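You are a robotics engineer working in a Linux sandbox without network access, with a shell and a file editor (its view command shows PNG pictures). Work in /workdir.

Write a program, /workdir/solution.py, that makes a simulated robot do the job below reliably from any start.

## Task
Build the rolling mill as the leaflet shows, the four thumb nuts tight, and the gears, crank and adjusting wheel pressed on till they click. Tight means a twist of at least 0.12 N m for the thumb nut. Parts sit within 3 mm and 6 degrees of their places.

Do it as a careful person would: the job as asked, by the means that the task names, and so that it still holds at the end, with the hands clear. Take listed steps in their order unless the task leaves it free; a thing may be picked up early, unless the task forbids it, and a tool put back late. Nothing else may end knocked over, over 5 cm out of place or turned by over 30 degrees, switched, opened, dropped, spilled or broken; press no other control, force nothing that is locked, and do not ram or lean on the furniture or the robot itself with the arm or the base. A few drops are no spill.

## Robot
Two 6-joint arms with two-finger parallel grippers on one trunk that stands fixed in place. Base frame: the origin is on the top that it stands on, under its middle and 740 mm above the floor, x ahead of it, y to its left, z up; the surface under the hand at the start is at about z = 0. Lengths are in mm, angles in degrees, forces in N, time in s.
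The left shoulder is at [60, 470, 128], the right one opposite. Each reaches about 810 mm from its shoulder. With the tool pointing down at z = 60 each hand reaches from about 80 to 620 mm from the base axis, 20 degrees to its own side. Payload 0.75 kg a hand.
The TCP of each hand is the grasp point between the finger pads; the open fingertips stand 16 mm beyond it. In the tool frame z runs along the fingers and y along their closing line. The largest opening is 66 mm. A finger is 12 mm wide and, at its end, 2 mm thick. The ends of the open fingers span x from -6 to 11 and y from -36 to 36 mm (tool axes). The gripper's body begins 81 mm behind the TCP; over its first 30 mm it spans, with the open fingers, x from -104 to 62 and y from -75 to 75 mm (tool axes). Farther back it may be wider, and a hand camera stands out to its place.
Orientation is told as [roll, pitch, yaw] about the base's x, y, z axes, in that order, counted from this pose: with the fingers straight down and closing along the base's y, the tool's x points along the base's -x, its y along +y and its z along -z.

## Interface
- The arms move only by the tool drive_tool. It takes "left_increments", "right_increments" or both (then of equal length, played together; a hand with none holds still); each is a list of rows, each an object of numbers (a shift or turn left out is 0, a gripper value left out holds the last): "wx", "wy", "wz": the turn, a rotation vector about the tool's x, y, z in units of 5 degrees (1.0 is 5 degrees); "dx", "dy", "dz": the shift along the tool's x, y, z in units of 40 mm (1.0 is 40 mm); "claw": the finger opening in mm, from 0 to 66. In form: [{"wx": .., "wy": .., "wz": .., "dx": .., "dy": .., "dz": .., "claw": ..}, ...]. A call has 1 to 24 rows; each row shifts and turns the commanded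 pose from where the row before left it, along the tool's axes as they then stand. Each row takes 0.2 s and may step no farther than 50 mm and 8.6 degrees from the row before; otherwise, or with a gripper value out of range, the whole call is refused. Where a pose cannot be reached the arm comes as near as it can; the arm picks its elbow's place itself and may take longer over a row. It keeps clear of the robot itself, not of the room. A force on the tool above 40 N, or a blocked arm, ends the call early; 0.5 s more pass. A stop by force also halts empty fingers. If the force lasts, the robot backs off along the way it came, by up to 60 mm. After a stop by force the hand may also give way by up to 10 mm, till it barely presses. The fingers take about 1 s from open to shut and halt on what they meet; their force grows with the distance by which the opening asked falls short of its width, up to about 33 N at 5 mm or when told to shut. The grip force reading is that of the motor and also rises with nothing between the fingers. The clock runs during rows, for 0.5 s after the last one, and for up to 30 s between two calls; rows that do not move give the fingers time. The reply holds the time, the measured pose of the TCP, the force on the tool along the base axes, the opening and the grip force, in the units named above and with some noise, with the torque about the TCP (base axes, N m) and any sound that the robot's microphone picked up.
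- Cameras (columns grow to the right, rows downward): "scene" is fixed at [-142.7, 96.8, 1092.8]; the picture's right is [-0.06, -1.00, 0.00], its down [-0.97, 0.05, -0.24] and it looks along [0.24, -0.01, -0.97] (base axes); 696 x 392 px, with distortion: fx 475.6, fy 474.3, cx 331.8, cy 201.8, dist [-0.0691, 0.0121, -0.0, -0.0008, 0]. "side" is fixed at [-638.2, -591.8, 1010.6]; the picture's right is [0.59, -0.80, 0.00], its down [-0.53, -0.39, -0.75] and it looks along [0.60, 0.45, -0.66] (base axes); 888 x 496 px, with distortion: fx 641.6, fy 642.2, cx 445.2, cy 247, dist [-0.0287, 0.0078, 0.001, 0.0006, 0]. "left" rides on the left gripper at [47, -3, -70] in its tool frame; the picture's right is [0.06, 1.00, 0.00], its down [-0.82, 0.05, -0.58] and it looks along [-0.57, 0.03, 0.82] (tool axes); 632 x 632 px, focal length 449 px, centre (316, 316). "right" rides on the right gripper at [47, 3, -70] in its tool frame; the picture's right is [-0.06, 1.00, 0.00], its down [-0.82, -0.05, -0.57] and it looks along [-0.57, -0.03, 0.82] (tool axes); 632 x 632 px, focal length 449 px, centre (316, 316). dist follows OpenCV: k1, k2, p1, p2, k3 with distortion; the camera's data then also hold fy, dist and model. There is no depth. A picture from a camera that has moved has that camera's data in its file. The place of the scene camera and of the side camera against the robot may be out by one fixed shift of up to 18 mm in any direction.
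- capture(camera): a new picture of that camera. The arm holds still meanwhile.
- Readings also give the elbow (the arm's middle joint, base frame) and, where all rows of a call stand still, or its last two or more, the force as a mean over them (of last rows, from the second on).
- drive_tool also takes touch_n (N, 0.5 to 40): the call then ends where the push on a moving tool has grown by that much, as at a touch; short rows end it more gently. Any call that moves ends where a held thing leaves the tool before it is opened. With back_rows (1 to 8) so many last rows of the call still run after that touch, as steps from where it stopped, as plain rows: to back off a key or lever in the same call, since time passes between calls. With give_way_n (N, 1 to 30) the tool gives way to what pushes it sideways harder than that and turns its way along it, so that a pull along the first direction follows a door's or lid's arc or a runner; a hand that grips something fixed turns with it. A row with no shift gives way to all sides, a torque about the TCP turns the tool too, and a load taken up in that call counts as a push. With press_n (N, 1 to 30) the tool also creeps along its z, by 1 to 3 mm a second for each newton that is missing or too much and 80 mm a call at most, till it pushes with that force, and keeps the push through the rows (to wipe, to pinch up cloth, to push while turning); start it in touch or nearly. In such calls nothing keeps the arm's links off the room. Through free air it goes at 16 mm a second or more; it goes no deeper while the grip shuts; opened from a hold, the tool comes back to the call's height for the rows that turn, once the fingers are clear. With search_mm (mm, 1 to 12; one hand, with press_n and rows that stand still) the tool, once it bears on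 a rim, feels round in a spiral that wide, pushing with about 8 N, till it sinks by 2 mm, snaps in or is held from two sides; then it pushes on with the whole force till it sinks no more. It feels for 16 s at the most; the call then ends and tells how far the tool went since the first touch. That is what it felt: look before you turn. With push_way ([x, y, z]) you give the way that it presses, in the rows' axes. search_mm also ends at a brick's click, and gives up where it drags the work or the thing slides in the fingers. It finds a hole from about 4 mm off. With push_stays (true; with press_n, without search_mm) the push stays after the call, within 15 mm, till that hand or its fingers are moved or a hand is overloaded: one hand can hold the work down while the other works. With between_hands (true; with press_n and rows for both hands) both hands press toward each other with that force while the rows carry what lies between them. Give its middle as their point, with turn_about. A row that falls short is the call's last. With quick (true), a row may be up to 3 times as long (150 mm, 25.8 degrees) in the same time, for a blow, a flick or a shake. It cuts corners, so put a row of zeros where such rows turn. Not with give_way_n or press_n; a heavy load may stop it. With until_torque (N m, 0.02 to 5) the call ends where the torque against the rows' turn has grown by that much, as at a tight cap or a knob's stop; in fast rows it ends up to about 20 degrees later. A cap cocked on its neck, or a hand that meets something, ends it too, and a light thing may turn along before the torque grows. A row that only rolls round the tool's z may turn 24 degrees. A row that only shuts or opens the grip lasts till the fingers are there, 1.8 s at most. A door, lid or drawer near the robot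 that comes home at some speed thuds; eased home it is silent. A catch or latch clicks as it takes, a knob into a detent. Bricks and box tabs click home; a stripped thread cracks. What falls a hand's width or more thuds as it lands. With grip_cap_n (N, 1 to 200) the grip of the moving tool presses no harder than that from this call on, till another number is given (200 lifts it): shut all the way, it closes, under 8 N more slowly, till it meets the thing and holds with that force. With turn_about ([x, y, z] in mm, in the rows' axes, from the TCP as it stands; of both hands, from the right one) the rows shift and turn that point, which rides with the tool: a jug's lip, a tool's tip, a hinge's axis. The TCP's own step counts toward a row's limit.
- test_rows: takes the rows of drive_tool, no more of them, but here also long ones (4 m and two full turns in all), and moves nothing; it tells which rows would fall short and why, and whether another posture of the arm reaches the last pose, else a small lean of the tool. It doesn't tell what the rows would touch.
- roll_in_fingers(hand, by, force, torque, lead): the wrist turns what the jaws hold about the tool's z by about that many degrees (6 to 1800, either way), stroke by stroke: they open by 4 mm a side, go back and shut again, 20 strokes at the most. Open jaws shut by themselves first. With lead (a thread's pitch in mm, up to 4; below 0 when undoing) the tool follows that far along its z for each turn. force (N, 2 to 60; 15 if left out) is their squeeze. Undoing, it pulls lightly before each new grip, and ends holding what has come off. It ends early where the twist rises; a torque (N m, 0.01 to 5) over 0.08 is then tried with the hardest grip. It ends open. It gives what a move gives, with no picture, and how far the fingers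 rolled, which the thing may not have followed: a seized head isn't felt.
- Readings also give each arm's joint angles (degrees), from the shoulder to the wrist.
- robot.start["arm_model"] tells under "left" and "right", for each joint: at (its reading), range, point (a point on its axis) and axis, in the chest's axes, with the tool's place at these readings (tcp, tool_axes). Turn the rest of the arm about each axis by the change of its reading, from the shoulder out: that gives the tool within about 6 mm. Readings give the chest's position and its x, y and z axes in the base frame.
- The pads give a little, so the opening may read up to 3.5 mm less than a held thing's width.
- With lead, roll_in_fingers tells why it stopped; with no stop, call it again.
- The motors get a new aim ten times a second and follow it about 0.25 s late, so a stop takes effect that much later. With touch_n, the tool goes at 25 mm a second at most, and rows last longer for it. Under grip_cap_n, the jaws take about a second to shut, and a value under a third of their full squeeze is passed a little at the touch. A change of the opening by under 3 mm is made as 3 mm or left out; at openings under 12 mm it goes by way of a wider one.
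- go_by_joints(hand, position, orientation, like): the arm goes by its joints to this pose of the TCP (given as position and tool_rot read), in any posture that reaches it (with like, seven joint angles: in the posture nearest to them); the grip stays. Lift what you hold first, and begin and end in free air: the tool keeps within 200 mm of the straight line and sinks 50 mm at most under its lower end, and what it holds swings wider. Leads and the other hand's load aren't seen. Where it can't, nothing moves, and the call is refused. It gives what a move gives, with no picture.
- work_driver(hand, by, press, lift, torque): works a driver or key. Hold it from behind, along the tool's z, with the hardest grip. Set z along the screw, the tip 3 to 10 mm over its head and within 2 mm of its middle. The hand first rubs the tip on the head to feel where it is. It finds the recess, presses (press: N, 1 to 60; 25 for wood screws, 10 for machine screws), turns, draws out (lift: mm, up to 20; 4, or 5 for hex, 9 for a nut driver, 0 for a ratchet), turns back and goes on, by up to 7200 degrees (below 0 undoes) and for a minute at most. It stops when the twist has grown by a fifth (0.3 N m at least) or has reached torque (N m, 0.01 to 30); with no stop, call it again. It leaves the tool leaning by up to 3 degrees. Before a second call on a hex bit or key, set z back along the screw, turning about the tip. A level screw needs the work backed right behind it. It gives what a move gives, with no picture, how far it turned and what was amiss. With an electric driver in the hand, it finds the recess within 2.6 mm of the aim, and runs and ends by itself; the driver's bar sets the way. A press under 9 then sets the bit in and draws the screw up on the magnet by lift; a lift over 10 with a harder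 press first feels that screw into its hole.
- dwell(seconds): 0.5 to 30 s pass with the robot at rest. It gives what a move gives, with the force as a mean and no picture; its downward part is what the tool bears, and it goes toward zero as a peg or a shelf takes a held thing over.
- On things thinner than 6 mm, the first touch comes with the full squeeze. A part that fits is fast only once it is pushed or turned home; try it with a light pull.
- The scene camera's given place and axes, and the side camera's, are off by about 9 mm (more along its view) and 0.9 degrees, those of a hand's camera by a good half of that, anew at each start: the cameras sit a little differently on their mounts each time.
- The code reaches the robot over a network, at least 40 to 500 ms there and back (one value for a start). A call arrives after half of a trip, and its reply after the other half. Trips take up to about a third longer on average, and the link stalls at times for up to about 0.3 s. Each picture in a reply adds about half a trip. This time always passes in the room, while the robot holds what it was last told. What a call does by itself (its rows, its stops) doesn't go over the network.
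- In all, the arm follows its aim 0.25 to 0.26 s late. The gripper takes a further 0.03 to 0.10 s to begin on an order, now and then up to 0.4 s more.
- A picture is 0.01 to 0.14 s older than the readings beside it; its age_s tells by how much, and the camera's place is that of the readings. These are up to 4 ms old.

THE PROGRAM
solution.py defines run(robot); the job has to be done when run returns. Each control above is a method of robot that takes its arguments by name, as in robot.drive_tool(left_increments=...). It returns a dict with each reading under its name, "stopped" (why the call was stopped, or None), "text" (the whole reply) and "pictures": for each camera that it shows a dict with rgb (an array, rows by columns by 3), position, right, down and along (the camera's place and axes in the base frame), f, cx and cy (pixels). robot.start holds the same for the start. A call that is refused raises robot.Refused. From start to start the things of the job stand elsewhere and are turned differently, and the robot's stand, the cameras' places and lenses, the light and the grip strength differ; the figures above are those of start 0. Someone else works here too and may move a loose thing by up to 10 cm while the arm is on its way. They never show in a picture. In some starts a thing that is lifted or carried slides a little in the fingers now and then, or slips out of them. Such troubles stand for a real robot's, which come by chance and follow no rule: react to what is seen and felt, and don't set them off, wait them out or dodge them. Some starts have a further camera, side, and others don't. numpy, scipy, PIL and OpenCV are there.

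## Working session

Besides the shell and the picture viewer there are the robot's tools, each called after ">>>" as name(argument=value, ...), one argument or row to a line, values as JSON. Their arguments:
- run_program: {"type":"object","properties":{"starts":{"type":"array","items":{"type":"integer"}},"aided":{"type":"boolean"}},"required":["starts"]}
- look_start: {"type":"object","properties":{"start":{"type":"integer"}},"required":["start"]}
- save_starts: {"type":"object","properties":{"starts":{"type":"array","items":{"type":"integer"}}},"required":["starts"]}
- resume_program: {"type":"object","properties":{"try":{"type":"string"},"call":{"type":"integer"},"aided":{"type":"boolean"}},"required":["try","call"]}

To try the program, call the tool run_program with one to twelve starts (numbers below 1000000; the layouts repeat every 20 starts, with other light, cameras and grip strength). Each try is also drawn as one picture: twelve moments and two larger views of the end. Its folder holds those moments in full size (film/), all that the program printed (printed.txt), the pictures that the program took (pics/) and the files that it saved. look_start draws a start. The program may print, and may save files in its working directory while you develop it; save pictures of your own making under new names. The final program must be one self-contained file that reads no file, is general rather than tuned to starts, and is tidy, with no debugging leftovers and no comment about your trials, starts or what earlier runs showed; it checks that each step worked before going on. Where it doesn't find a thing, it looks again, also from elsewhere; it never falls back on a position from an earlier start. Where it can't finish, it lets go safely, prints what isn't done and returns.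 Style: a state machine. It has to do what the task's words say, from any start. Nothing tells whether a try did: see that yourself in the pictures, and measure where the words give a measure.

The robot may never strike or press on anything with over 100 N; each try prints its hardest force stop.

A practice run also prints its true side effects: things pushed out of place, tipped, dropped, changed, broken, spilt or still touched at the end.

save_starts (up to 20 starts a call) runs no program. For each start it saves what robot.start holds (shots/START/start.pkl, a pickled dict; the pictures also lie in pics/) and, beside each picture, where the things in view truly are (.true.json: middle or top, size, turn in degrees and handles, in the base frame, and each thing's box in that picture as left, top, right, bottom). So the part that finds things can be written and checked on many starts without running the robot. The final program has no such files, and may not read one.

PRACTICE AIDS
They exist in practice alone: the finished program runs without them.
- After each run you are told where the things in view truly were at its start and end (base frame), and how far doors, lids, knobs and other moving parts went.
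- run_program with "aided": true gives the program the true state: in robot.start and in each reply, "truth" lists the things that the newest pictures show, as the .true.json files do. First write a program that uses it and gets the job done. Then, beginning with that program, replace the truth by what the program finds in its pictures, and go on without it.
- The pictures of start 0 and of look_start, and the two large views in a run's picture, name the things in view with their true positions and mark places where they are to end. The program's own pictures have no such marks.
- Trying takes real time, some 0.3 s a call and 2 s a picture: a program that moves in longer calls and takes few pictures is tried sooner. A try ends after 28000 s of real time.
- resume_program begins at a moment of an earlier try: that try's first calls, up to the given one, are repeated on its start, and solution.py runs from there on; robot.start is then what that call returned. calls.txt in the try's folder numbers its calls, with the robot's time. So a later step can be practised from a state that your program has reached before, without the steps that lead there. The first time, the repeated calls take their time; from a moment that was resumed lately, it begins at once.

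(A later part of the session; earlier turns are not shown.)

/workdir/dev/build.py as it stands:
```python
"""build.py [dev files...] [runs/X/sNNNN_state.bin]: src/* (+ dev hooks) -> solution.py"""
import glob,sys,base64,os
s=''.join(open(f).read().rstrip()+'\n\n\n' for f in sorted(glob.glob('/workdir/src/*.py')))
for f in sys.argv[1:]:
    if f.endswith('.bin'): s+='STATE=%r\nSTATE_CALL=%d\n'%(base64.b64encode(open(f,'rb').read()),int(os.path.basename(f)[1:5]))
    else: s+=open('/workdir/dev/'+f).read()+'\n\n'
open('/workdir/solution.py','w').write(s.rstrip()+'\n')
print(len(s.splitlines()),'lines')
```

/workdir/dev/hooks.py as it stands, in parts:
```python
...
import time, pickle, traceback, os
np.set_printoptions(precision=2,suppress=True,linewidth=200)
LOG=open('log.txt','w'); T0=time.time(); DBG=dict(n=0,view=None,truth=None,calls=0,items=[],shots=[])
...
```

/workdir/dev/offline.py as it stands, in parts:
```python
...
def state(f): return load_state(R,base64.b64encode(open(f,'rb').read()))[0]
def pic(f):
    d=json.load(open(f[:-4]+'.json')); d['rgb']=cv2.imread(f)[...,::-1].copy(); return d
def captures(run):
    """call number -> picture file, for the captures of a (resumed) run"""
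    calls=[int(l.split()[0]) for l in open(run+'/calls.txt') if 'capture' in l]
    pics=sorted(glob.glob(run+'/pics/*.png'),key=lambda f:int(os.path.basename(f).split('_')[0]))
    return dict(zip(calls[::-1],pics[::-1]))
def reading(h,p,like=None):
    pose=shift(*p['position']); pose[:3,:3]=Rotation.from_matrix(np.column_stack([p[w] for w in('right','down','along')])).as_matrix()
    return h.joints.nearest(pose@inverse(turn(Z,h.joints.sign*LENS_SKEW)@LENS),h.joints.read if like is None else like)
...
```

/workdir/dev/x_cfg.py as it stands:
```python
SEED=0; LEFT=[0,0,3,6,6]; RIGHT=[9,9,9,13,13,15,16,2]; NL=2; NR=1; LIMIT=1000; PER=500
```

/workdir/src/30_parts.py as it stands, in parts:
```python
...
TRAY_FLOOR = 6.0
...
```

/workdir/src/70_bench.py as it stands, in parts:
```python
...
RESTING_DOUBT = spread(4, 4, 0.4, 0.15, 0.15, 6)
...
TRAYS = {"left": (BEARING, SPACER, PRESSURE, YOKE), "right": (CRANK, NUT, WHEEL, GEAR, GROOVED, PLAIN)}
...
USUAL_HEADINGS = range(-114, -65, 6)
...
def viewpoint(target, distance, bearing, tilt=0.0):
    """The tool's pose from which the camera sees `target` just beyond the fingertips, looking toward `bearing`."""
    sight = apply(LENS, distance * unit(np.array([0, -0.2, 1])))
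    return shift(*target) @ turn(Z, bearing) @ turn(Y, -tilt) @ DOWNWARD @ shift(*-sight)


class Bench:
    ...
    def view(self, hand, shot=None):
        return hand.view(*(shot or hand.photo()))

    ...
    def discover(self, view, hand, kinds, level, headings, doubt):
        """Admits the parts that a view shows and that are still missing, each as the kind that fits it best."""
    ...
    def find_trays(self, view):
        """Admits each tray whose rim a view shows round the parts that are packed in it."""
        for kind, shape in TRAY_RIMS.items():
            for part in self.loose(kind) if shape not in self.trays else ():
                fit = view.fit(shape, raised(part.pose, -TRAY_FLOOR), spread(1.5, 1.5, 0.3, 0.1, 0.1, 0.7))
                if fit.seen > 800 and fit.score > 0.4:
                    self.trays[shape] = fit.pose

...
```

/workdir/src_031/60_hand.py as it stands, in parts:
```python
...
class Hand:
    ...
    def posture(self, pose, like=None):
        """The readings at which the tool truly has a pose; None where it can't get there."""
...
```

>>> run_program(
  starts=[60,61,63,64,66,68,69,72,74,75,77,78],
  aided=true,
)

```text
start 60: the program ran to its end; ended at 172 s after 49 calls; force stops 0; side effects: none; picture: runs/032_start60/film.png
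truly, at the start (base frame, mm): mill frame middle [129.0, 60.0, 73.0], turned -80.0 degrees; bottom bearing middle [68.0, 297.0, 16.0], turned -90.0 degrees; bottom bearing middle [153.0, 297.0, 16.0], turned -90.0 degrees; spacer bearing middle [68.0, 245.0, 23.0], turned -90.0 degrees; spacer bearing middle [153.0, 245.0, 23.0], turned -90.0 degrees; pressure block middle [67.0, 193.0, 17.0], turned -90.0 degrees; pressure block middle [152.0, 193.0, 17.0], turned -90.0 degrees; plain roller middle [210.0, -248.0, 22.0], turned -5.0 degrees; grooved roller middle [276.0, -246.0, 22.0], turned -5.0 degrees; yoke middle [234.0, 244.0, 22.0], turned -90.0 degrees; thumb nut middle [36.0, -149.0, 13.0], turned -95.0 degrees; thumb nut middle [31.0, -201.0, 13.0], turned -95.0 degrees; thumb nut middle [26.0, -252.0, 13.0], turned -95.0 degrees; thumb nut middle [21.0, -304.0, 13.0], turned -95.0 degrees; gear middle [151.0, -163.0, 13.0], turned -95.0 degrees; gear middle [145.0, -229.0, 13.0], turned -95.0 degrees
truly, at the end (base frame, mm): mill frame middle [129.0, 60.0, 73.0], turned -80.0 degrees; bottom bearing middle [65.0, 265.0, 16.0], turned -87.0 degrees; bottom bearing middle [153.0, 297.0, 16.0], turned -90.0 degrees; spacer bearing middle [68.0, 245.0, 23.0], turned -90.0 degrees; spacer bearing middle [153.0, 245.0, 23.0], turned -90.0 degrees; pressure block middle [67.0, 193.0, 17.0], turned -90.0 degrees; pressure block middle [152.0, 193.0, 17.0], turned -90.0 degrees; plain roller middle [210.0, -248.0, 22.0], turned -5.0 degrees; grooved roller middle [276.0, -246.0, 22.0], turned -5.0 degrees; yoke middle [234.0, 244.0, 22.0], turned -90.0 degrees; thumb nut middle [36.0, -149.0, 13.0], turned -95.0 degrees; thumb nut middle [31.0, -201.0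, 13.0], turned -95.0 degrees; thumb nut middle [26.0, -252.0, 13.0], turned -95.0 degrees; thumb nut middle [21.0, -304.0, 13.0], turned -95.0 degrees; gear middle [151.0, -163.0, 13.0], turned -95.0 degrees; gear middle [145.0, -229.0, 13.0], turned -95.0 degrees
                   ~~~~~~~^^^
  File "solution.py", line 2324, in prep
    try: m.run(m.recover); log('RESULT failed',steps[i].kind.name,'%.0fs'%(time.time()-t0)); print('failed',steps[i].kind.name); break
         ~~~~~^^^^^^^^^^^
  File "solution.py", line 1657, in run
    state = state()
  File "solution.py", line 2244, in f
    if name in('choose','carry','align','insert','screw','press','recover','search','reach'): save_state(m,name)
                                                                                              ~~~~~~~~~~^^^^^^^^
  File "solution.py", line 2220, in save_state
    f=io.BytesIO(); P(f).dump({k:v for k,v in vars(objs[len(blobs)]).items() if k not in('fixtures',)}); blobs.append(f.getvalue())
                    ~~~~~~~~~^^^^^^^^^^^^^^^^^^^^^^^^^^^^^^^^^^^^^^^^^^^^^^^^^^^^^^^^^^^^^^^^^^^^^^^^^^
AttributeError: Can't get local object 'prep.<locals>.carry'

real 577 s, 49 calls

start 61: the program ran to its end; ended at 174 s after 54 calls; force stops 0; side effects: none; picture: runs/032_start61/film.png
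truly, at the start (base frame, mm): mill frame middle [203.0, 16.0, 73.0], turned -117.0 degrees; bottom bearing middle [55.0, 284.0, 16.0], turned -82.0 degrees; bottom bearing middle [139.0, 296.0, 16.0], turned -82.0 degrees; spacer bearing middle [62.0, 232.0, 23.0], turned -82.0 degrees; spacer bearing middle [146.0, 244.0, 23.0], turned -82.0 degrees; pressure block middle [70.0, 181.0, 17.0], turned -82.0 degrees; pressure block middle [154.0, 193.0, 17.0], turned -82.0 degrees; plain roller middle [213.0, -228.0, 22.0], turned 1.0 degrees; grooved roller middle [278.0, -218.0, 22.0], turned 1.0 degrees; yoke middle [227.0, 256.0, 22.0], turned -82.0 degrees; thumb nut middle [29.0, -148.0, 13.0], turned -89.0 degrees; thumb nut middle [30.0, -200.0, 13.0], turned -89.0 degrees; thumb nut middle [31.0, -252.0, 13.0], turned -89.0 degrees; thumb nut middle [32.0, -304.0, 13.0], turned -89.0 degrees; gear middle [145.0, -150.0, 13.0], turned -89.0 degrees; gear middle [146.0, -216.0, 13.0], turned -89.0 degrees
truly, at the end (base frame, mm): mill frame middle [203.0, 16.0, 73.0], turned -117.0 degrees; bottom bearing middle [55.0, 284.0, 16.0], turned -82.0 degrees; bottom bearing middle [139.0, 296.0, 16.0], turned -82.0 degrees; spacer bearing middle [62.0, 232.0, 23.0], turned -82.0 degrees; spacer bearing middle [146.0, 244.0, 23.0], turned -82.0 degrees; pressure block middle [124.0, 102.0, 11.0], turned -50.0 degrees; pressure block middle [154.0, 193.0, 17.0], turned -82.0 degrees; plain roller middle [213.0, -228.0, 22.0], turned 1.0 degrees; grooved roller middle [278.0, -218.0, 22.0], turned 1.0 degrees; yoke middle [227.0, 256.0, 22.0], turned -82.0 degrees; thumb nut middle [29.0, -148.0, 13.0], turned -89.0 degrees; thumb nut middle [30.0, -200.0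, 13.0], turned -89.0 degrees; thumb nut middle [31.0, -252.0, 13.0], turned -89.0 degrees; thumb nut middle [32.0, -304.0, 13.0], turned -89.0 degrees; gear middle [145.0, -150.0, 13.0], turned -89.0 degrees; gear middle [146.0, -216.0, 13.0], turned -89.0 degrees
                   ~~~~~~~^^^
  File "solution.py", line 2324, in prep
    try: m.run(m.recover); log('RESULT failed',steps[i].kind.name,'%.0fs'%(time.time()-t0)); print('failed',steps[i].kind.name); break
         ~~~~~^^^^^^^^^^^
  File "solution.py", line 1657, in run
    state = state()
  File "solution.py", line 2244, in f
    if name in('choose','carry','align','insert','screw','press','recover','search','reach'): save_state(m,name)
                                                                                              ~~~~~~~~~~^^^^^^^^
  File "solution.py", line 2220, in save_state
    f=io.BytesIO(); P(f).dump({k:v for k,v in vars(objs[len(blobs)]).items() if k not in('fixtures',)}); blobs.append(f.getvalue())
                    ~~~~~~~~~^^^^^^^^^^^^^^^^^^^^^^^^^^^^^^^^^^^^^^^^^^^^^^^^^^^^^^^^^^^^^^^^^^^^^^^^^^
AttributeError: Can't get local object 'prep.<locals>.carry'

real 573 s, 54 calls

start 63: the program ran to its end; ended at 168 s after 54 calls; force stops 0; side effects: none; picture: runs/032_start63/film.png
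truly, at the start (base frame, mm): mill frame middle [154.0, 36.0, 73.0], turned -103.0 degrees; bottom bearing middle [73.0, 296.0, 16.0], turned -96.0 degrees; bottom bearing middle [158.0, 287.0, 16.0], turned -96.0 degrees; spacer bearing middle [67.0, 244.0, 23.0], turned -96.0 degrees; spacer bearing middle [152.0, 235.0, 23.0], turned -96.0 degrees; pressure block middle [62.0, 193.0, 17.0], turned -96.0 degrees; pressure block middle [146.0, 183.0, 17.0], turned -96.0 degrees; plain roller middle [196.0, -239.0, 22.0], turned 4.0 degrees; grooved roller middle [261.0, -226.0, 22.0], turned 4.0 degrees; yoke middle [232.0, 226.0, 22.0], turned -96.0 degrees; thumb nut middle [9.0, -168.0, 13.0], turned -86.0 degrees; thumb nut middle [12.0, -219.0, 13.0], turned -86.0 degrees; thumb nut middle [15.0, -271.0, 13.0], turned -86.0 degrees; thumb nut middle [19.0, -323.0, 13.0], turned -86.0 degrees; gear middle [125.0, -164.0, 13.0], turned -86.0 degrees; gear middle [129.0, -230.0, 13.0], turned -86.0 degrees
truly, at the end (base frame, mm): mill frame middle [154.0, 36.0, 73.0], turned -103.0 degrees; bottom bearing middle [73.0, 296.0, 16.0], turned -96.0 degrees; bottom bearing middle [158.0, 287.0, 16.0], turned -96.0 degrees; spacer bearing middle [67.0, 244.0, 23.0], turned -96.0 degrees; spacer bearing middle [152.0, 234.0, 23.0], turned -95.0 degrees; pressure block middle [62.0, 193.0, 17.0], turned -96.0 degrees; pressure block middle [146.0, 183.0, 17.0], turned -96.0 degrees; plain roller middle [196.0, -239.0, 22.0], turned 4.0 degrees; grooved roller middle [261.0, -226.0, 22.0], turned 4.0 degrees; yoke middle [232.0, 226.0, 22.0], turned -96.0 degrees; thumb nut middle [9.0, -168.0, 13.0], turned -86.0 degrees; thumb nut middle [12.0, -219.0, 13.0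], turned -86.0 degrees; thumb nut middle [15.0, -271.0, 13.0], turned -86.0 degrees; thumb nut middle [19.0, -323.0, 13.0], turned -86.0 degrees; gear middle [125.0, -164.0, 13.0], turned -86.0 degrees; gear middle [129.0, -230.0, 13.0], turned -86.0 degrees
The rolling mill is built.
real 548 s, 54 calls

start 64: the program ran to its end; ended at 194 s after 56 calls; force stops 0; side effects: none; picture: runs/032_start64/film.png
truly, at the start (base frame, mm): mill frame middle [131.0, 22.0, 73.0], turned -70.0 degrees; bottom bearing middle [91.0, 281.0, 16.0], turned -88.0 degrees; bottom bearing middle [176.0, 284.0, 16.0], turned -88.0 degrees; spacer bearing middle [93.0, 229.0, 23.0], turned -88.0 degrees; spacer bearing middle [178.0, 232.0, 23.0], turned -88.0 degrees; pressure block middle [95.0, 177.0, 17.0], turned -88.0 degrees; pressure block middle [180.0, 180.0, 17.0], turned -88.0 degrees; plain roller middle [215.0, -223.0, 22.0], turned 3.0 degrees; grooved roller middle [280.0, -211.0, 22.0], turned 3.0 degrees; yoke middle [259.0, 236.0, 22.0], turned -88.0 degrees; thumb nut middle [28.0, -148.0, 13.0], turned -87.0 degrees; thumb nut middle [31.0, -200.0, 13.0], turned -87.0 degrees; thumb nut middle [33.0, -252.0, 13.0], turned -87.0 degrees; thumb nut middle [36.0, -304.0, 13.0], turned -87.0 degrees; gear middle [144.0, -147.0, 13.0], turned -87.0 degrees; gear middle [148.0, -213.0, 13.0], turned -87.0 degrees
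truly, at the end (base frame, mm): mill frame middle [131.0, 22.0, 73.0], turned -70.0 degrees; bottom bearing middle [91.0, 281.0, 16.0], turned -88.0 degrees; bottom bearing middle [176.0, 284.0, 16.0], turned -88.0 degrees; spacer bearing middle [93.0, 229.0, 23.0], turned -88.0 degrees; spacer bearing middle [178.0, 232.0, 23.0], turned -88.0 degrees; pressure block middle [95.0, 177.0, 17.0], turned -88.0 degrees; pressure block middle [191.0, 170.0, 15.0], turned -116.0 degrees; plain roller middle [215.0, -223.0, 22.0], turned 3.0 degrees; grooved roller middle [280.0, -211.0, 22.0], turned 3.0 degrees; yoke middle [259.0, 236.0, 22.0], turned -88.0 degrees; thumb nut middle [28.0, -148.0, 13.0], turned -87.0 degrees; thumb nut middle [31.0, -200.0, 13.0], turned -87.0 degrees; thumb nut middle [33.0, -252.0, 13.0], turned -87.0 degrees; thumb nut middle [36.0, -304.0, 13.0], turned -87.0 degrees; gear middle [144.0, -147.0, 13.0], turned -87.0 degrees; gear middle [148.0, -213.0, 13.0], turned -87.0 degrees
                   ~~~~~~~^^^
  File "solution.py", line 2324, in prep
    try: m.run(m.recover); log('RESULT failed',steps[i].kind.name,'%.0fs'%(time.time()-t0)); print('failed',steps[i].kind.name); break
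         ~~~~~^^^^^^^^^^^
  File "solution.py", line 1657, in run
    state = state()
  File "solution.py", line 2244, in f
    if name in('choose','carry','align','insert','screw','press','recover','search','reach'): save_state(m,name)
                                                                                              ~~~~~~~~~~^^^^^^^^
  File "solution.py", line 2220, in save_state
    f=io.BytesIO(); P(f).dump({k:v for k,v in vars(objs[len(blobs)]).items() if k not in('fixtures',)}); blobs.append(f.getvalue())
                    ~~~~~~~~~^^^^^^^^^^^^^^^^^^^^^^^^^^^^^^^^^^^^^^^^^^^^^^^^^^^^^^^^^^^^^^^^^^^^^^^^^^
AttributeError: Can't get local object 'prep.<locals>.carry'

real 633 s, 56 calls

start 66: the program ran to its end; ended at 177 s after 55 calls; force stops 0; side effects: none; picture: runs/032_start66/film.png
truly, at the start (base frame, mm): mill frame middle [169.0, -2.0, 73.0], turned -61.0 degrees; bottom bearing middle [70.0, 294.0, 16.0], turned -103.0 degrees; bottom bearing middle [153.0, 275.0, 16.0], turned -103.0 degrees; spacer bearing middle [58.0, 243.0, 23.0], turned -103.0 degrees; spacer bearing middle [141.0, 224.0, 23.0], turned -103.0 degrees; pressure block middle [47.0, 192.0, 17.0], turned -103.0 degrees; pressure block middle [130.0, 174.0, 17.0], turned -103.0 degrees; plain roller middle [216.0, -251.0, 22.0], turned -3.0 degrees; grooved roller middle [282.0, -246.0, 22.0], turned -3.0 degrees; yoke middle [220.0, 207.0, 22.0], turned -103.0 degrees; thumb nut middle [38.0, -158.0, 13.0], turned -93.0 degrees; thumb nut middle [35.0, -210.0, 13.0], turned -93.0 degrees; thumb nut middle [33.0, -262.0, 13.0], turned -93.0 degrees; thumb nut middle [30.0, -314.0, 13.0], turned -93.0 degrees; gear middle [154.0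, -169.0, 13.0], turned -93.0 degrees; gear middle [150.0, -235.0, 13.0], turned -93.0 degrees
truly, at the end (base frame, mm): mill frame middle [169.0, -2.0, 73.0], turned -61.0 degrees; bottom bearing middle [70.0, 294.0, 16.0], turned -103.0 degrees; bottom bearing middle [153.0, 275.0, 16.0], turned -103.0 degrees; spacer bearing middle [58.0, 243.0, 23.0], turned -103.0 degrees; spacer bearing middle [141.0, 224.0, 23.0], turned -103.0 degrees; pressure block middle [47.0, 192.0, 17.0], turned -103.0 degrees; pressure block middle [146.0, 159.0, 15.0], turned -126.0 degrees; plain roller middle [216.0, -251.0, 22.0], turned -3.0 degrees; grooved roller middle [282.0, -246.0, 22.0], turned -3.0 degrees; yoke middle [220.0, 207.0, 22.0], turned -103.0 degrees; thumb nut middle [38.0, -158.0, 13.0], turned -93.0 degrees; thumb nut middle [35.0, -210.0, 13.0], turned -93.0 degrees; thumb nut middle [33.0, -262.0, 13.0], turned -93.0 degrees; thumb nut middle [30.0, -314.0, 13.0], turned -93.0 degrees; gear middle [154.0, -169.0, 13.0], turned -93.0 degrees; gear middle [150.0, -235.0, 13.0], turned -93.0 degrees
                   ~~~~~~~^^^
  File "solution.py", line 2324, in prep
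    try: m.run(m.recover); log('RESULT failed',steps[i].kind.name,'%.0fs'%(time.time()-t0)); print('failed',steps[i].kind.name); break
         ~~~~~^^^^^^^^^^^
  File "solution.py", line 1657, in run
    state = state()
  File "solution.py", line 2244, in f
    if name in('choose','carry','align','insert','screw','press','recover','search','reach'): save_state(m,name)
                                                                                              ~~~~~~~~~~^^^^^^^^
  File "solution.py", line 2220, in save_state
    f=io.BytesIO(); P(f).dump({k:v for k,v in vars(objs[len(blobs)]).items() if k not in('fixtures',)}); blobs.append(f.getvalue())
                    ~~~~~~~~~^^^^^^^^^^^^^^^^^^^^^^^^^^^^^^^^^^^^^^^^^^^^^^^^^^^^^^^^^^^^^^^^^^^^^^^^^^
AttributeError: Can't get local object 'prep.<locals>.carry'

real 584 s, 55 calls

start 68: the program ran to its end; ended at 175 s after 53 calls; force stops 0; side effects: none; picture: runs/032_start68/film.png
truly, at the start (base frame, mm): mill frame middle [173.0, 8.0, 73.0], turned -94.0 degrees; bottom bearing middle [84.0, 275.0, 16.0], turned -80.0 degrees; bottom bearing middle [168.0, 291.0, 16.0], turned -80.0 degrees; spacer bearing middle [94.0, 224.0, 23.0], turned -80.0 degrees; spacer bearing middle [177.0, 240.0, 23.0], turned -80.0 degrees; pressure block middle [103.0, 173.0, 17.0], turned -80.0 degrees; pressure block middle [187.0, 189.0, 17.0], turned -80.0 degrees; plain roller middle [216.0, -234.0, 22.0], turned 3.0 degrees; grooved roller middle [280.0, -222.0, 22.0], turned 3.0 degrees; yoke middle [257.0, 254.0, 22.0], turned -80.0 degrees; thumb nut middle [29.0, -160.0, 13.0], turned -87.0 degrees; thumb nut middle [31.0, -212.0, 13.0], turned -87.0 degrees; thumb nut middle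 [34.0, -264.0, 13.0], turned -87.0 degrees; thumb nut middle [37.0, -316.0, 13.0], turned -87.0 degrees; gear middle [145.0, -158.0, 13.0], turned -87.0 degrees; gear middle [148.0, -224.0, 13.0], turned -87.0 degrees
truly, at the end (base frame, mm): mill frame middle [173.0, 8.0, 73.0], turned -94.0 degrees; bottom bearing middle [84.0, 275.0, 16.0], turned -80.0 degrees; bottom bearing middle [168.0, 291.0, 16.0], turned -80.0 degrees; spacer bearing middle [94.0, 224.0, 23.0], turned -80.0 degrees; spacer bearing middle [177.0, 240.0, 23.0], turned -80.0 degrees; pressure block middle [103.0, 173.0, 17.0], turned -80.0 degrees; pressure block middle [200.0, 135.0, 11.0], turned -80.0 degrees; plain roller middle [216.0, -234.0, 22.0], turned 3.0 degrees; grooved roller middle [280.0, -222.0, 22.0], turned 3.0 degrees; yoke middle [257.0, 254.0, 22.0], turned -80.0 degrees; thumb nut middle [29.0, -160.0, 13.0], turned -87.0 degrees; thumb nut middle [31.0, -212.0, 13.0], turned -87.0 degrees; thumb nut middle [34.0, -264.0, 13.0], turned -87.0 degrees; thumb nut middle [37.0, -316.0, 13.0], turned -87.0 degrees; gear middle [145.0, -158.0, 13.0], turned -87.0 degrees; gear middle [148.0, -224.0, 13.0], turned -87.0 degrees
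                   ~~~~~~~^^^
  File "solution.py", line 2324, in prep
    try: m.run(m.recover); log('RESULT failed',steps[i].kind.name,'%.0fs'%(time.time()-t0)); print('failed',steps[i].kind.name); break
         ~~~~~^^^^^^^^^^^
  File "solution.py", line 1657, in run
    state = state()
  File "solution.py", line 2244, in f
    if name in('choose','carry','align','insert','screw','press','recover','search','reach'): save_state(m,name)
                                                                                              ~~~~~~~~~~^^^^^^^^
  File "solution.py", line 2220, in save_state
    f=io.BytesIO(); P(f).dump({k:v for k,v in vars(objs[len(blobs)]).items() if k not in('fixtures',)}); blobs.append(f.getvalue())
                    ~~~~~~~~~^^^^^^^^^^^^^^^^^^^^^^^^^^^^^^^^^^^^^^^^^^^^^^^^^^^^^^^^^^^^^^^^^^^^^^^^^^
AttributeError: Can't get local object 'prep.<locals>.carry'

real 588 s, 53 calls

start 69: the program ran to its end; ended at 190 s after 48 calls; force stops 0; side effects: none; picture: runs/032_start69/film.png
truly, at the start (base frame, mm): mill frame middle [188.0, 47.0, 73.0], turned -114.0 degrees; bottom bearing middle [59.0, 295.0, 16.0], turned -90.0 degrees; bottom bearing middle [144.0, 296.0, 16.0], turned -90.0 degrees; spacer bearing middle [59.0, 243.0, 23.0], turned -90.0 degrees; spacer bearing middle [144.0, 244.0, 23.0], turned -90.0 degrees; pressure block middle [59.0, 191.0, 17.0], turned -90.0 degrees; pressure block middle [144.0, 192.0, 17.0], turned -90.0 degrees; plain roller middle [204.0, -255.0, 22.0], turned -9.0 degrees; grooved roller middle [270.0, -256.0, 22.0], turned -9.0 degrees; yoke middle [225.0, 244.0, 22.0], turned -90.0 degrees; thumb nut middle [36.0, -145.0, 13.0], turned -99.0 degrees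; thumb nut middle [28.0, -196.0, 13.0], turned -99.0 degrees; thumb nut middle [20.0, -247.0, 13.0], turned -99.0 degrees; thumb nut middle [12.0, -299.0, 13.0], turned -99.0 degrees; gear middle [150.0, -166.0, 13.0], turned -99.0 degrees; gear middle [140.0, -232.0, 13.0], turned -99.0 degrees
truly, at the end (base frame, mm): mill frame middle [188.0, 47.0, 73.0], turned -114.0 degrees; bottom bearing middle [59.0, 295.0, 16.0], turned -90.0 degrees; bottom bearing middle [160.0, 244.0, 49.0], turned -93.0 degrees; spacer bearing middle [59.0, 243.0, 23.0], turned -90.0 degrees; spacer bearing middle [144.0, 244.0, 23.0], turned -90.0 degrees; pressure block middle [59.0, 191.0, 17.0], turned -90.0 degrees; pressure block middle [144.0, 192.0, 17.0], turned -90.0 degrees; plain roller middle [204.0, -255.0, 22.0], turned -9.0 degrees; grooved roller middle [270.0, -256.0, 22.0], turned -9.0 degrees; yoke middle [225.0, 244.0, 22.0], turned -90.0 degrees; thumb nut middle [36.0, -145.0, 13.0], turned -99.0 degrees; thumb nut middle [28.0, -196.0, 13.0], turned -99.0 degrees; thumb nut middle [20.0, -247.0, 13.0], turned -99.0 degrees; thumb nut middle [12.0, -299.0, 13.0], turned -99.0 degrees; gear middle [150.0, -166.0, 13.0], turned -99.0 degrees; gear middle [140.0, -232.0, 13.0], turned -99.0 degrees
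                   ~~~~~~~^^^
  File "solution.py", line 2324, in prep
    try: m.run(m.recover); log('RESULT failed',steps[i].kind.name,'%.0fs'%(time.time()-t0)); print('failed',steps[i].kind.name); break
         ~~~~~^^^^^^^^^^^
  File "solution.py", line 1657, in run
    state = state()
  File "solution.py", line 2244, in f
    if name in('choose','carry','align','insert','screw','press','recover','search','reach'): save_state(m,name)
                                                                                              ~~~~~~~~~~^^^^^^^^
  File "solution.py", line 2220, in save_state
    f=io.BytesIO(); P(f).dump({k:v for k,v in vars(objs[len(blobs)]).items() if k not in('fixtures',)}); blobs.append(f.getvalue())
                    ~~~~~~~~~^^^^^^^^^^^^^^^^^^^^^^^^^^^^^^^^^^^^^^^^^^^^^^^^^^^^^^^^^^^^^^^^^^^^^^^^^^
AttributeError: Can't get local object 'prep.<locals>.carry'

real 579 s, 48 calls

start 72: the program ran to its end; ended at 197 s after 50 calls; force stops 0; side effects: none; picture: runs/032_start72/film.png
truly, at the start (base frame, mm): mill frame middle [172.0, 46.0, 73.0], turned -116.0 degrees; bottom bearing middle [67.0, 297.0, 16.0], turned -85.0 degrees; bottom bearing middle [152.0, 304.0, 16.0], turned -85.0 degrees; spacer bearing middle [71.0, 245.0, 23.0], turned -85.0 degrees; spacer bearing middle [156.0, 252.0, 23.0], turned -85.0 degrees; pressure block middle [76.0, 193.0, 17.0], turned -85.0 degrees; pressure block middle [160.0, 200.0, 17.0], turned -85.0 degrees; plain roller middle [186.0, -246.0, 22.0], turned 0.0 degrees; grooved roller middle [251.0, -238.0, 22.0], turned 0.0 degrees; yoke middle [237.0, 259.0, 22.0], turned -85.0 degrees; thumb nut middle [4.0, -162.0, 13.0], turned -90.0 degrees; thumb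 nut middle [3.0, -214.0, 13.0], turned -90.0 degrees; thumb nut middle [3.0, -266.0, 13.0], turned -90.0 degrees; thumb nut middle [3.0, -318.0, 13.0], turned -90.0 degrees; gear middle [120.0, -166.0, 13.0], turned -90.0 degrees; gear middle [119.0, -232.0, 13.0], turned -90.0 degrees
truly, at the end (base frame, mm): mill frame middle [172.0, 46.0, 73.0], turned -116.0 degrees; bottom bearing middle [67.0, 297.0, 16.0], turned -85.0 degrees; bottom bearing middle [152.0, 304.0, 16.0], turned -85.0 degrees; spacer bearing middle [71.0, 245.0, 23.0], turned -85.0 degrees; spacer bearing middle [156.0, 252.0, 23.0], turned -85.0 degrees; pressure block middle [76.0, 193.0, 17.0], turned -85.0 degrees; pressure block middle [171.0, 144.0, 11.0], turned -89.0 degrees; plain roller middle [186.0, -246.0, 22.0], turned 0.0 degrees; grooved roller middle [251.0, -238.0, 22.0], turned 0.0 degrees; yoke middle [237.0, 259.0, 22.0], turned -85.0 degrees; thumb nut middle [4.0, -162.0, 13.0], turned -90.0 degrees; thumb nut middle [3.0, -214.0, 13.0], turned -90.0 degrees; thumb nut middle [3.0, -266.0, 13.0], turned -90.0 degrees; thumb nut middle [3.0, -318.0, 13.0], turned -90.0 degrees; gear middle [120.0, -166.0, 13.0], turned -90.0 degrees; gear middle [119.0, -232.0, 13.0], turned -90.0 degrees
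                   ~~~~~~~^^^
  File "solution.py", line 2324, in prep
    try: m.run(m.recover); log('RESULT failed',steps[i].kind.name,'%.0fs'%(time.time()-t0)); print('failed',steps[i].kind.name); break
         ~~~~~^^^^^^^^^^^
  File "solution.py", line 1657, in run
    state = state()
  File "solution.py", line 2244, in f
    if name in('choose','carry','align','insert','screw','press','recover','search','reach'): save_state(m,name)
                                                                                              ~~~~~~~~~~^^^^^^^^
  File "solution.py", line 2220, in save_state
    f=io.BytesIO(); P(f).dump({k:v for k,v in vars(objs[len(blobs)]).items() if k not in('fixtures',)}); blobs.append(f.getvalue())
                    ~~~~~~~~~^^^^^^^^^^^^^^^^^^^^^^^^^^^^^^^^^^^^^^^^^^^^^^^^^^^^^^^^^^^^^^^^^^^^^^^^^^
AttributeError: Can't get local object 'prep.<locals>.carry'

real 629 s, 50 calls

start 74: the program ran to its end; ended at 198 s after 54 calls; force stops 0; side effects: none; picture: runs/032_start74/film.png
truly, at the start (base frame, mm): mill frame middle [189.0, 14.0, 73.0], turned -68.0 degrees; bottom bearing middle [61.0, 280.0, 16.0], turned -76.0 degrees; bottom bearing middle [143.0, 300.0, 16.0], turned -76.0 degrees; spacer bearing middle [73.0, 229.0, 23.0], turned -76.0 degrees; spacer bearing middle [156.0, 250.0, 23.0], turned -76.0 degrees; pressure block middle [86.0, 179.0, 17.0], turned -76.0 degrees; pressure block middle [168.0, 199.0, 17.0], turned -76.0 degrees; plain roller middle [210.0, -232.0, 22.0], turned -2.0 degrees; grooved roller middle [276.0, -226.0, 22.0], turned -2.0 degrees; yoke middle [234.0, 269.0, 22.0], turned -76.0 degrees; thumb nut middle [30.0, -143.0, 13.0], turned -92.0 degrees;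 thumb nut middle [29.0, -195.0, 13.0], turned -92.0 degrees; thumb nut middle [27.0, -247.0, 13.0], turned -92.0 degrees; thumb nut middle [25.0, -299.0, 13.0], turned -92.0 degrees; gear middle [146.0, -151.0, 13.0], turned -92.0 degrees; gear middle [144.0, -217.0, 13.0], turned -92.0 degrees
truly, at the end (base frame, mm): mill frame middle [189.0, 14.0, 73.0], turned -68.0 degrees; bottom bearing middle [61.0, 280.0, 16.0], turned -76.0 degrees; bottom bearing middle [143.0, 300.0, 16.0], turned -76.0 degrees; spacer bearing middle [73.0, 229.0, 23.0], turned -76.0 degrees; spacer bearing middle [156.0, 250.0, 23.0], turned -76.0 degrees; pressure block middle [113.0, 96.0, 11.0], turned -74.0 degrees; pressure block middle [168.0, 199.0, 17.0], turned -76.0 degrees; plain roller middle [210.0, -232.0, 22.0], turned -2.0 degrees; grooved roller middle [276.0, -226.0, 22.0], turned -2.0 degrees; yoke middle [234.0, 269.0, 22.0], turned -76.0 degrees; thumb nut middle [30.0, -143.0, 13.0], turned -92.0 degrees; thumb nut middle [29.0, -195.0, 13.0], turned -92.0 degrees; thumb nut middle [27.0, -247.0, 13.0], turned -92.0 degrees; thumb nut middle [25.0, -299.0, 13.0], turned -92.0 degrees; gear middle [146.0, -151.0, 13.0], turned -92.0 degrees; gear middle [144.0, -217.0, 13.0], turned -92.0 degrees
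                   ~~~~~~~^^^
  File "solution.py", line 2324, in prep
    try: m.run(m.recover); log('RESULT failed',steps[i].kind.name,'%.0fs'%(time.time()-t0)); print('failed',steps[i].kind.name); break
         ~~~~~^^^^^^^^^^^
  File "solution.py", line 1657, in run
    state = state()
  File "solution.py", line 2244, in f
    if name in('choose','carry','align','insert','screw','press','recover','search','reach'): save_state(m,name)
                                                                                              ~~~~~~~~~~^^^^^^^^
  File "solution.py", line 2220, in save_state
    f=io.BytesIO(); P(f).dump({k:v for k,v in vars(objs[len(blobs)]).items() if k not in('fixtures',)}); blobs.append(f.getvalue())
                    ~~~~~~~~~^^^^^^^^^^^^^^^^^^^^^^^^^^^^^^^^^^^^^^^^^^^^^^^^^^^^^^^^^^^^^^^^^^^^^^^^^^
AttributeError: Can't get local object 'prep.<locals>.carry'

real 589 s, 54 calls

start 75: the program ran to its end; ended at 190 s after 51 calls; force stops 0; side effects: none; picture: runs/032_start75/film.png
truly, at the start (base frame, mm): mill frame middle [134.0, 11.0, 73.0], turned -88.0 degrees; bottom bearing middle [58.0, 293.0, 16.0], turned -87.0 degrees; bottom bearing middle [143.0, 297.0, 16.0], turned -87.0 degrees; spacer bearing middle [61.0, 241.0, 23.0], turned -87.0 degrees; spacer bearing middle [146.0, 245.0, 23.0], turned -87.0 degrees; pressure block middle [63.0, 189.0, 17.0], turned -87.0 degrees; pressure block middle [148.0, 193.0, 17.0], turned -87.0 degrees; plain roller middle [192.0, -231.0, 22.0], turned 6.0 degrees; grooved roller middle [255.0, -217.0, 22.0], turned 6.0 degrees; yoke middle [226.0, 249.0, 22.0], turned -87.0 degrees; thumb nut middle [1.0, -166.0, 13.0], turned -84.0 degrees; thumb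 nut middle [6.0, -218.0, 13.0], turned -84.0 degrees; thumb nut middle [12.0, -270.0, 13.0], turned -84.0 degrees; thumb nut middle [17.0, -322.0, 13.0], turned -84.0 degrees; gear middle [117.0, -159.0, 13.0], turned -84.0 degrees; gear middle [124.0, -225.0, 13.0], turned -84.0 degrees
truly, at the end (base frame, mm): mill frame middle [134.0, 11.0, 73.0], turned -88.0 degrees; bottom bearing middle [58.0, 293.0, 16.0], turned -87.0 degrees; bottom bearing middle [167.0, 213.0, 16.0], turned -88.0 degrees; spacer bearing middle [61.0, 241.0, 23.0], turned -87.0 degrees; spacer bearing middle [145.0, 245.0, 23.0], turned -87.0 degrees; pressure block middle [63.0, 189.0, 17.0], turned -87.0 degrees; pressure block middle [148.0, 193.0, 17.0], turned -87.0 degrees; plain roller middle [192.0, -231.0, 22.0], turned 6.0 degrees; grooved roller middle [255.0, -217.0, 22.0], turned 6.0 degrees; yoke middle [227.0, 249.0, 22.0], turned -87.0 degrees; thumb nut middle [1.0, -166.0, 13.0], turned -84.0 degrees; thumb nut middle [6.0, -218.0, 13.0], turned -84.0 degrees; thumb nut middle [12.0, -270.0, 13.0], turned -84.0 degrees; thumb nut middle [17.0, -322.0, 13.0], turned -84.0 degrees; gear middle [117.0, -159.0, 13.0], turned -84.0 degrees; gear middle [124.0, -225.0, 13.0], turned -84.0 degrees
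                   ~~~~~~~^^^
  File "solution.py", line 2324, in prep
    try: m.run(m.recover); log('RESULT failed',steps[i].kind.name,'%.0fs'%(time.time()-t0)); print('failed',steps[i].kind.name); break
         ~~~~~^^^^^^^^^^^
  File "solution.py", line 1657, in run
    state = state()
  File "solution.py", line 2244, in f
    if name in('choose','carry','align','insert','screw','press','recover','search','reach'): save_state(m,name)
                                                                                              ~~~~~~~~~~^^^^^^^^
  File "solution.py", line 2220, in save_state
    f=io.BytesIO(); P(f).dump({k:v for k,v in vars(objs[len(blobs)]).items() if k not in('fixtures',)}); blobs.append(f.getvalue())
                    ~~~~~~~~~^^^^^^^^^^^^^^^^^^^^^^^^^^^^^^^^^^^^^^^^^^^^^^^^^^^^^^^^^^^^^^^^^^^^^^^^^^
AttributeError: Can't get local object 'prep.<locals>.carry'

real 598 s, 51 calls

start 77: the program ran to its end; ended at 203 s after 52 calls; force stops 0; side effects: none; picture: runs/032_start77/film.png
truly, at the start (base frame, mm): mill frame middle [141.0, 29.0, 73.0], turned -95.0 degrees; bottom bearing middle [98.0, 302.0, 16.0], turned -94.0 degrees; bottom bearing middle [182.0, 296.0, 16.0], turned -94.0 degrees; spacer bearing middle [94.0, 250.0, 23.0], turned -94.0 degrees; spacer bearing middle [179.0, 244.0, 23.0], turned -94.0 degrees; pressure block middle [90.0, 198.0, 17.0], turned -94.0 degrees; pressure block middle [175.0, 192.0, 17.0], turned -94.0 degrees; plain roller middle [206.0, -224.0, 22.0], turned 3.0 degrees; grooved roller middle [270.0, -212.0, 22.0], turned 3.0 degrees; yoke middle [260.0, 238.0, 22.0], turned -94.0 degrees; thumb nut middle [19.0, -151.0, 13.0], turned -87.0 degrees; thumb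 nut middle [22.0, -203.0, 13.0], turned -87.0 degrees; thumb nut middle [24.0, -255.0, 13.0], turned -87.0 degrees; thumb nut middle [27.0, -307.0, 13.0], turned -87.0 degrees; gear middle [135.0, -149.0, 13.0], turned -87.0 degrees; gear middle [138.0, -215.0, 13.0], turned -87.0 degrees
truly, at the end (base frame, mm): mill frame middle [141.0, 29.0, 73.0], turned -95.0 degrees; bottom bearing middle [98.0, 302.0, 16.0], turned -94.0 degrees; bottom bearing middle [182.0, 296.0, 16.0], turned -94.0 degrees; spacer bearing middle [94.0, 250.0, 23.0], turned -94.0 degrees; spacer bearing middle [199.0, 177.0, 25.0], turned -86.0 degrees; pressure block middle [90.0, 198.0, 17.0], turned -94.0 degrees; pressure block middle [175.0, 199.0, 17.0], turned -85.0 degrees; plain roller middle [206.0, -224.0, 22.0], turned 3.0 degrees; grooved roller middle [270.0, -212.0, 22.0], turned 3.0 degrees; yoke middle [260.0, 238.0, 22.0], turned -94.0 degrees; thumb nut middle [19.0, -151.0, 13.0], turned -87.0 degrees; thumb nut middle [22.0, -203.0, 13.0], turned -87.0 degrees; thumb nut middle [24.0, -255.0, 13.0], turned -87.0 degrees; thumb nut middle [27.0, -307.0, 13.0], turned -87.0 degrees; gear middle [135.0, -149.0, 13.0], turned -87.0 degrees; gear middle [138.0, -215.0, 13.0], turned -87.0 degrees
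                   ~~~~~~~^^^
  File "solution.py", line 2324, in prep
    try: m.run(m.recover); log('RESULT failed',steps[i].kind.name,'%.0fs'%(time.time()-t0)); print('failed',steps[i].kind.name); break
         ~~~~~^^^^^^^^^^^
  File "solution.py", line 1657, in run
    state = state()
  File "solution.py", line 2244, in f
    if name in('choose','carry','align','insert','screw','press','recover','search','reach'): save_state(m,name)
                                                                                              ~~~~~~~~~~^^^^^^^^
  File "solution.py", line 2220, in save_state
    f=io.BytesIO(); P(f).dump({k:v for k,v in vars(objs[len(blobs)]).items() if k not in('fixtures',)}); blobs.append(f.getvalue())
                    ~~~~~~~~~^^^^^^^^^^^^^^^^^^^^^^^^^^^^^^^^^^^^^^^^^^^^^^^^^^^^^^^^^^^^^^^^^^^^^^^^^^
AttributeError: Can't get local object 'prep.<locals>.carry'

real 602 s, 52 calls

start 78: the program ran to its end; ended at 195 s after 49 calls; force stops 0; side effects: none; picture: runs/032_start78/film.png
truly, at the start (base frame, mm): mill frame middle [202.0, 39.0, 73.0], turned -115.0 degrees; bottom bearing middle [60.0, 303.0, 16.0], turned -94.0 degrees; bottom bearing middle [145.0, 297.0, 16.0], turned -94.0 degrees; spacer bearing middle [57.0, 251.0, 23.0], turned -94.0 degrees; spacer bearing middle [141.0, 245.0, 23.0], turned -94.0 degrees; pressure block middle [53.0, 199.0, 17.0], turned -94.0 degrees; pressure block middle [138.0, 193.0, 17.0], turned -94.0 degrees; plain roller middle [197.0, -234.0, 22.0], turned 3.0 degrees; grooved roller middle [261.0, -222.0, 22.0], turned 3.0 degrees; yoke middle [222.0, 240.0, 22.0], turned -94.0 degrees; thumb nut middle [10.0, -160.0, 13.0], turned -87.0 degrees; thumb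 nut middle [12.0, -212.0, 13.0], turned -87.0 degrees; thumb nut middle [15.0, -264.0, 13.0], turned -87.0 degrees; thumb nut middle [18.0, -316.0, 13.0], turned -87.0 degrees; gear middle [126.0, -158.0, 13.0], turned -87.0 degrees; gear middle [129.0, -224.0, 13.0], turned -87.0 degrees
truly, at the end (base frame, mm): mill frame middle [202.0, 39.0, 73.0], turned -115.0 degrees; bottom bearing middle [60.0, 303.0, 16.0], turned -94.0 degrees; bottom bearing middle [145.0, 297.0, 16.0], turned -94.0 degrees; spacer bearing middle [57.0, 251.0, 23.0], turned -94.0 degrees; spacer bearing middle [176.0, 125.0, 18.0], turned 101.0 degrees; pressure block middle [53.0, 199.0, 17.0], turned -94.0 degrees; pressure block middle [138.0, 193.0, 17.0], turned -94.0 degrees; plain roller middle [197.0, -234.0, 22.0], turned 3.0 degrees; grooved roller middle [261.0, -222.0, 22.0], turned 3.0 degrees; yoke middle [222.0, 240.0, 22.0], turned -94.0 degrees; thumb nut middle [10.0, -160.0, 13.0], turned -87.0 degrees; thumb nut middle [12.0, -212.0, 13.0], turned -87.0 degrees; thumb nut middle [15.0, -264.0, 13.0], turned -87.0 degrees; thumb nut middle [18.0, -316.0, 13.0], turned -87.0 degrees; gear middle [126.0, -158.0, 13.0], turned -87.0 degrees; gear middle [129.0, -224.0, 13.0], turned -87.0 degrees
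                   ~~~~~~~^^^
  File "solution.py", line 2324, in prep
    try: m.run(m.recover); log('RESULT failed',steps[i].kind.name,'%.0fs'%(time.time()-t0)); print('failed',steps[i].kind.name); break
         ~~~~~^^^^^^^^^^^
  File "solution.py", line 1657, in run
    state = state()
  File "solution.py", line 2244, in f
    if name in('choose','carry','align','insert','screw','press','recover','search','reach'): save_state(m,name)
                                                                                              ~~~~~~~~~~^^^^^^^^
  File "solution.py", line 2220, in save_state
    f=io.BytesIO(); P(f).dump({k:v for k,v in vars(objs[len(blobs)]).items() if k not in('fixtures',)}); blobs.append(f.getvalue())
                    ~~~~~~~~~^^^^^^^^^^^^^^^^^^^^^^^^^^^^^^^^^^^^^^^^^^^^^^^^^^^^^^^^^^^^^^^^^^^^^^^^^^
AttributeError: Can't get local object 'prep.<locals>.carry'

real 598 s, 49 calls
```

```bash
cd /workdir; grep -v "sight\|creep" runs/032_start63/log.txt | cut -c1-150 | awk 'NR<6 || NR>18'; grep sight runs/032_start63/log.txt | tail -4; grep -h "== choose" runs/031_start6[14]/log.txt | head -1;  grep -c "tray found" runs/032_*/log.txt | tr '\n' ' '
```

```text
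[   0    0] == survey bottom bearing 
[   2    2]    travel l [310. 400. 230.] off [ 1.4  0.2 -1.9 -0.2  0.2 -0.2] q [ 16. -19. 109.  -0.  90.  16.]
[   4    5]    travel r [148.8  -51.35 263.66] off [-1.2   0.87 -1.64 -0.1   0.   -0.08] q [ 78.  15.  63.   0. 102.   0.]
[   5   68]    admit frame 0.73 2115 [152.62  33.88  -0.  ] -102.0
[   6   81]    travel r [ 127.59 -102.3   205.89] off [-0.07  0.28 -0.89  0.1  -0.56 -0.2 ] q [ 80. -12. 112.  -1.  55.  -0.]
[  17  242]    admit plain roller 0.57  644 [ 191.58 -222.33   21.98] -85.9
[  18  267]    travel r [ 198.92 -235.    202.36] off [-1.87 -3.47  2.29  0.75 -0.33  0.53] q [ 47.  -7. 106.  15.  97.  47.]
[  20  288]    travel r [ 207.31 -229.88  202.36] off [-0.37  0.34 -0.7   0.28  0.15 -0.  ] q [ 53.  -0.  98.   6. 104.  18.]
[  22  320]    travel r [  94.46 -227.27  202.36] off [-0.39 -0.16 -1.57 -0.17 -0.66 -0.17] q [ 76.  -7. 106.   6. 102.  16.]
[  24  351]    travel r [ 310. -400.  230.] off [-2.82 -0.4   0.9   0.22  0.22  0.03] q [ 15. -18. 109.  -1.  90.  15.]
[  25  355]    travel l [147.08 100.96 263.66] off [-2.72 -0.51 -0.04  0.   -0.2   0.08] q [77.  5. 77.  0. 98.  0.]
[  27  384]    travel l [160.32  59.4  230.27] off [ 2.02  1.83  0.87  0.12  0.11 -0.1 ] q [ 78.  18.  66.  -3. 103. -37.]
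[  29  389]    travel l [132.64  53.23 230.27] off [ 3.01 -3.15  0.63  0.13  0.37  0.56] q [ 77.  18.  66.   9. 103.  35.]
[  31  394]    travel l [193.28  56.42 205.03] off [ 2.46  0.32 -0.33 -0.22  0.28 -0.37] q [ 71.  14.  77.   2.  88. -81.]
[  34  403]    travel l [107.1   37.95 205.01] off [ 0.44 -0.24 -1.6   0.48  0.05  0.15] q [83. 14. 76.  3. 88. 80.]
[  36  409]    travel l [140.46  90.96 168.07] off [-0.33  0.79  2.05 -0.32  0.06  0.04] q [ 77.  -2. 105.   2.  63.  -0.]
[  38  416]    travel l [108.92 235.   202.36] off [ 6.19 -0.28 -1.02  0.67  1.35  0.17] q [ 61. -18. 117.  24.  90.  60.]
[  39  505]    admit yoke 0.80 1273 [228.79 226.65   6.13] -96.3
[  39  505]    admit spacer bearing 0.80  635 [148.96 234.41   6.02] -96.2
[  39  505]    admit spacer bearing 0.78  670 [ 64.32 243.81   5.97] -96.3
[  39  505]    admit bottom bearing 0.78  626 [ 69.61 296.16   6.03] -96.3
[  39  506]    admit bottom bearing 0.79  588 [154.12 286.9    6.11] -96.2
[  39  506]    admit pressure block 0.79  540 [142.7  183.31   5.97] -96.3
[  39  506]    admit pressure block 0.73  576 [ 58.21 192.91   6.06] -96.1
[  39  506]    tray found
[  39  506] == choose spacer bearing 
[  39  506] == reach spacer bearing 
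[  40  522]    travel l [152.37 232.69 109.52] off [-2.92 -0.    0.56 -0.56 -0.72  0.39] q [ 68. -15. 130.   2.  64.  62.]
[  48  533] == grasp spacer bearing 
[  49  536]    grip 0 -> 17.9 33.6 
[  50  540]   <drive_tool> stopped in row 3 (left hand): the held thing left the tool; the commanded pose is now the measured one
[  50  540] SETBACK grasp spacer bearing Setback('the left arm was stopped: stopped in row 3 (left hand): the held thing left the tool; the commanded 
[  50  540] skip the left arm was stopped: stopped in row 3 (left hand): the held thing left the tool; the commanded pose is now the measured one
[  51  542]    grip 66 -> 66.0 0.1 
[  52  543] still missing ['crank']
[  52  543] == finish  inhand [0. 0. 0. 0. 0. 0.]
[  54  548]    travel l [310. 400. 230.] off [ 0.77 -1.29 -0.41  0.15  0.13  0.21] q [ 15. -19. 110.   3.  88.  15.]
[  37  412]    sight l frame True 0.72 3773 [ 1.42  0.1   0.91 -0.04 -0.09 -0.04] 
[  39  419]    sight l frame True 0.86  117 [ 0.31 -1.05  0.   -0.06 -0.03 -0.06] 
[  41  524]    sight l spacer bearing True 0.82 1172 [-0.76  0.39 -0.6  -0.08  0.35 -0.01] alt 0.82
[  44  529]    sight l spacer bearing True 0.83 1329 [-0.    0.06 -0.09 -0.04 -0.2  -0.06] alt 0.84
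[  34  274] == choose bottom bearing 
runs/032_start60/log.txt:1 runs/032_start61/log.txt:1 runs/032_start63/log.txt:1 runs/032_start64/log.txt:1 runs/032_start66/log.txt:1 runs/032_start68/log.txt:1 runs/032_start69/log.txt:1 runs/032_start72/log.txt:1 runs/032_start74/log.txt:1 runs/032_start75/log.txt:1 runs/032_start77/log.txt:1 runs/032_start78/log.txt:1 
```

```bash
cd /workdir; sed -i 's/^np.set_printoptions(precision=2/cv2.setNumThreads(1); np.set_printoptions(precision=2/' dev/hooks.py; cat > /tmp/ck.py <<'E'
exec(open('/workdir/dev/offline.py').read())
log=print
for n in (63,74):
    run='/workdir/runs/032_start%d'%n; f=sorted(glob.glob(run+'/s*_choose.bin'))[0]; m=state(f); b=m.bench; caps=captures(run); h=b.hands['right']
    c=[c for c in sorted(caps) if 'right' in caps[c]][-4]; p=pic(caps[c]); b.things=[b.frame]
    v=b.view(h,(p,reading(h,p,h.posture(viewpoint(np.array([100,-235,15.]),270,0,-22))))); t=time.time()
    b.discover(v,h,TRAYS['right'],TRAY_FLOOR,USUAL_HEADINGS,RESTING_DOUBT); b.find_trays(v); print(time.time()-t)
E
OMP_NUM_THREADS=1 python3 /tmp/ck.py | cut -c1-100; python3 dev/build.py hooks.py x_cfg.py x_drop2.py
```

```text
   admit thumb nut 0.80  355 [   7.7  -168.4     6.09] -114.0
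   admit thumb nut 0.80  346 [  17.99 -323.09    6.05] -114.4
   admit crank 0.74  648 [  62.22 -182.39    5.88] -86.2
   admit thumb nut 0.77  345 [  11.13 -219.94    6.13] -114.0
   admit thumb nut 0.77  344 [  14.65 -271.51    6.14] -114.0
   admit gear 0.71  515 [ 123.19 -164.41    6.08] -114.0
   admit gear 0.70  507 [ 127.44 -230.1     6.09] -114.0
   admit adjusting wheel 0.68  676 [ 128.21 -301.85    6.06] -104.2
   admit grooved roller 0.64  576 [ 258.77 -219.2    22.04] -86.2
   admit plain roller 0.57  644 [ 194.05 -223.54   21.89] -86.2
   tray found
11.590325117111206
   admit thumb nut 0.81  338 [  25.99 -302.02    6.11] -114.2
   admit crank 0.75  604 [  83.42 -166.34    5.86] -91.6
   admit thumb nut 0.80  333 [  27.4  -250.49    6.15] -114.0
   admit thumb nut 0.78  348 [  30.45 -147.16    6.07] -114.1
   admit thumb nut 0.74  338 [  28.95 -198.93    6.2 ] -114.0
   admit gear 0.69  500 [ 143.42 -219.89    6.1 ] -114.0
   admit adjusting wheel 0.64  766 [ 137.42 -291.39    6.06] -109.7
   admit gear 0.65  506 [ 145.43 -154.48    6.04] -114.0
   tray found
12.837904691696167
2355 lines
```

```bash
cd /workdir; echo 'SEED=0; LEFT=[0,0,3,6,6]; RIGHT=[9,9,9,13,13,15,16,2]; NL=2; NR=1; LIMIT=1300; PER=900' > dev/x_cfg.py; python3 dev/build.py hooks.py x_cfg.py x_drop2.py
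```

```text
2355 lines
```

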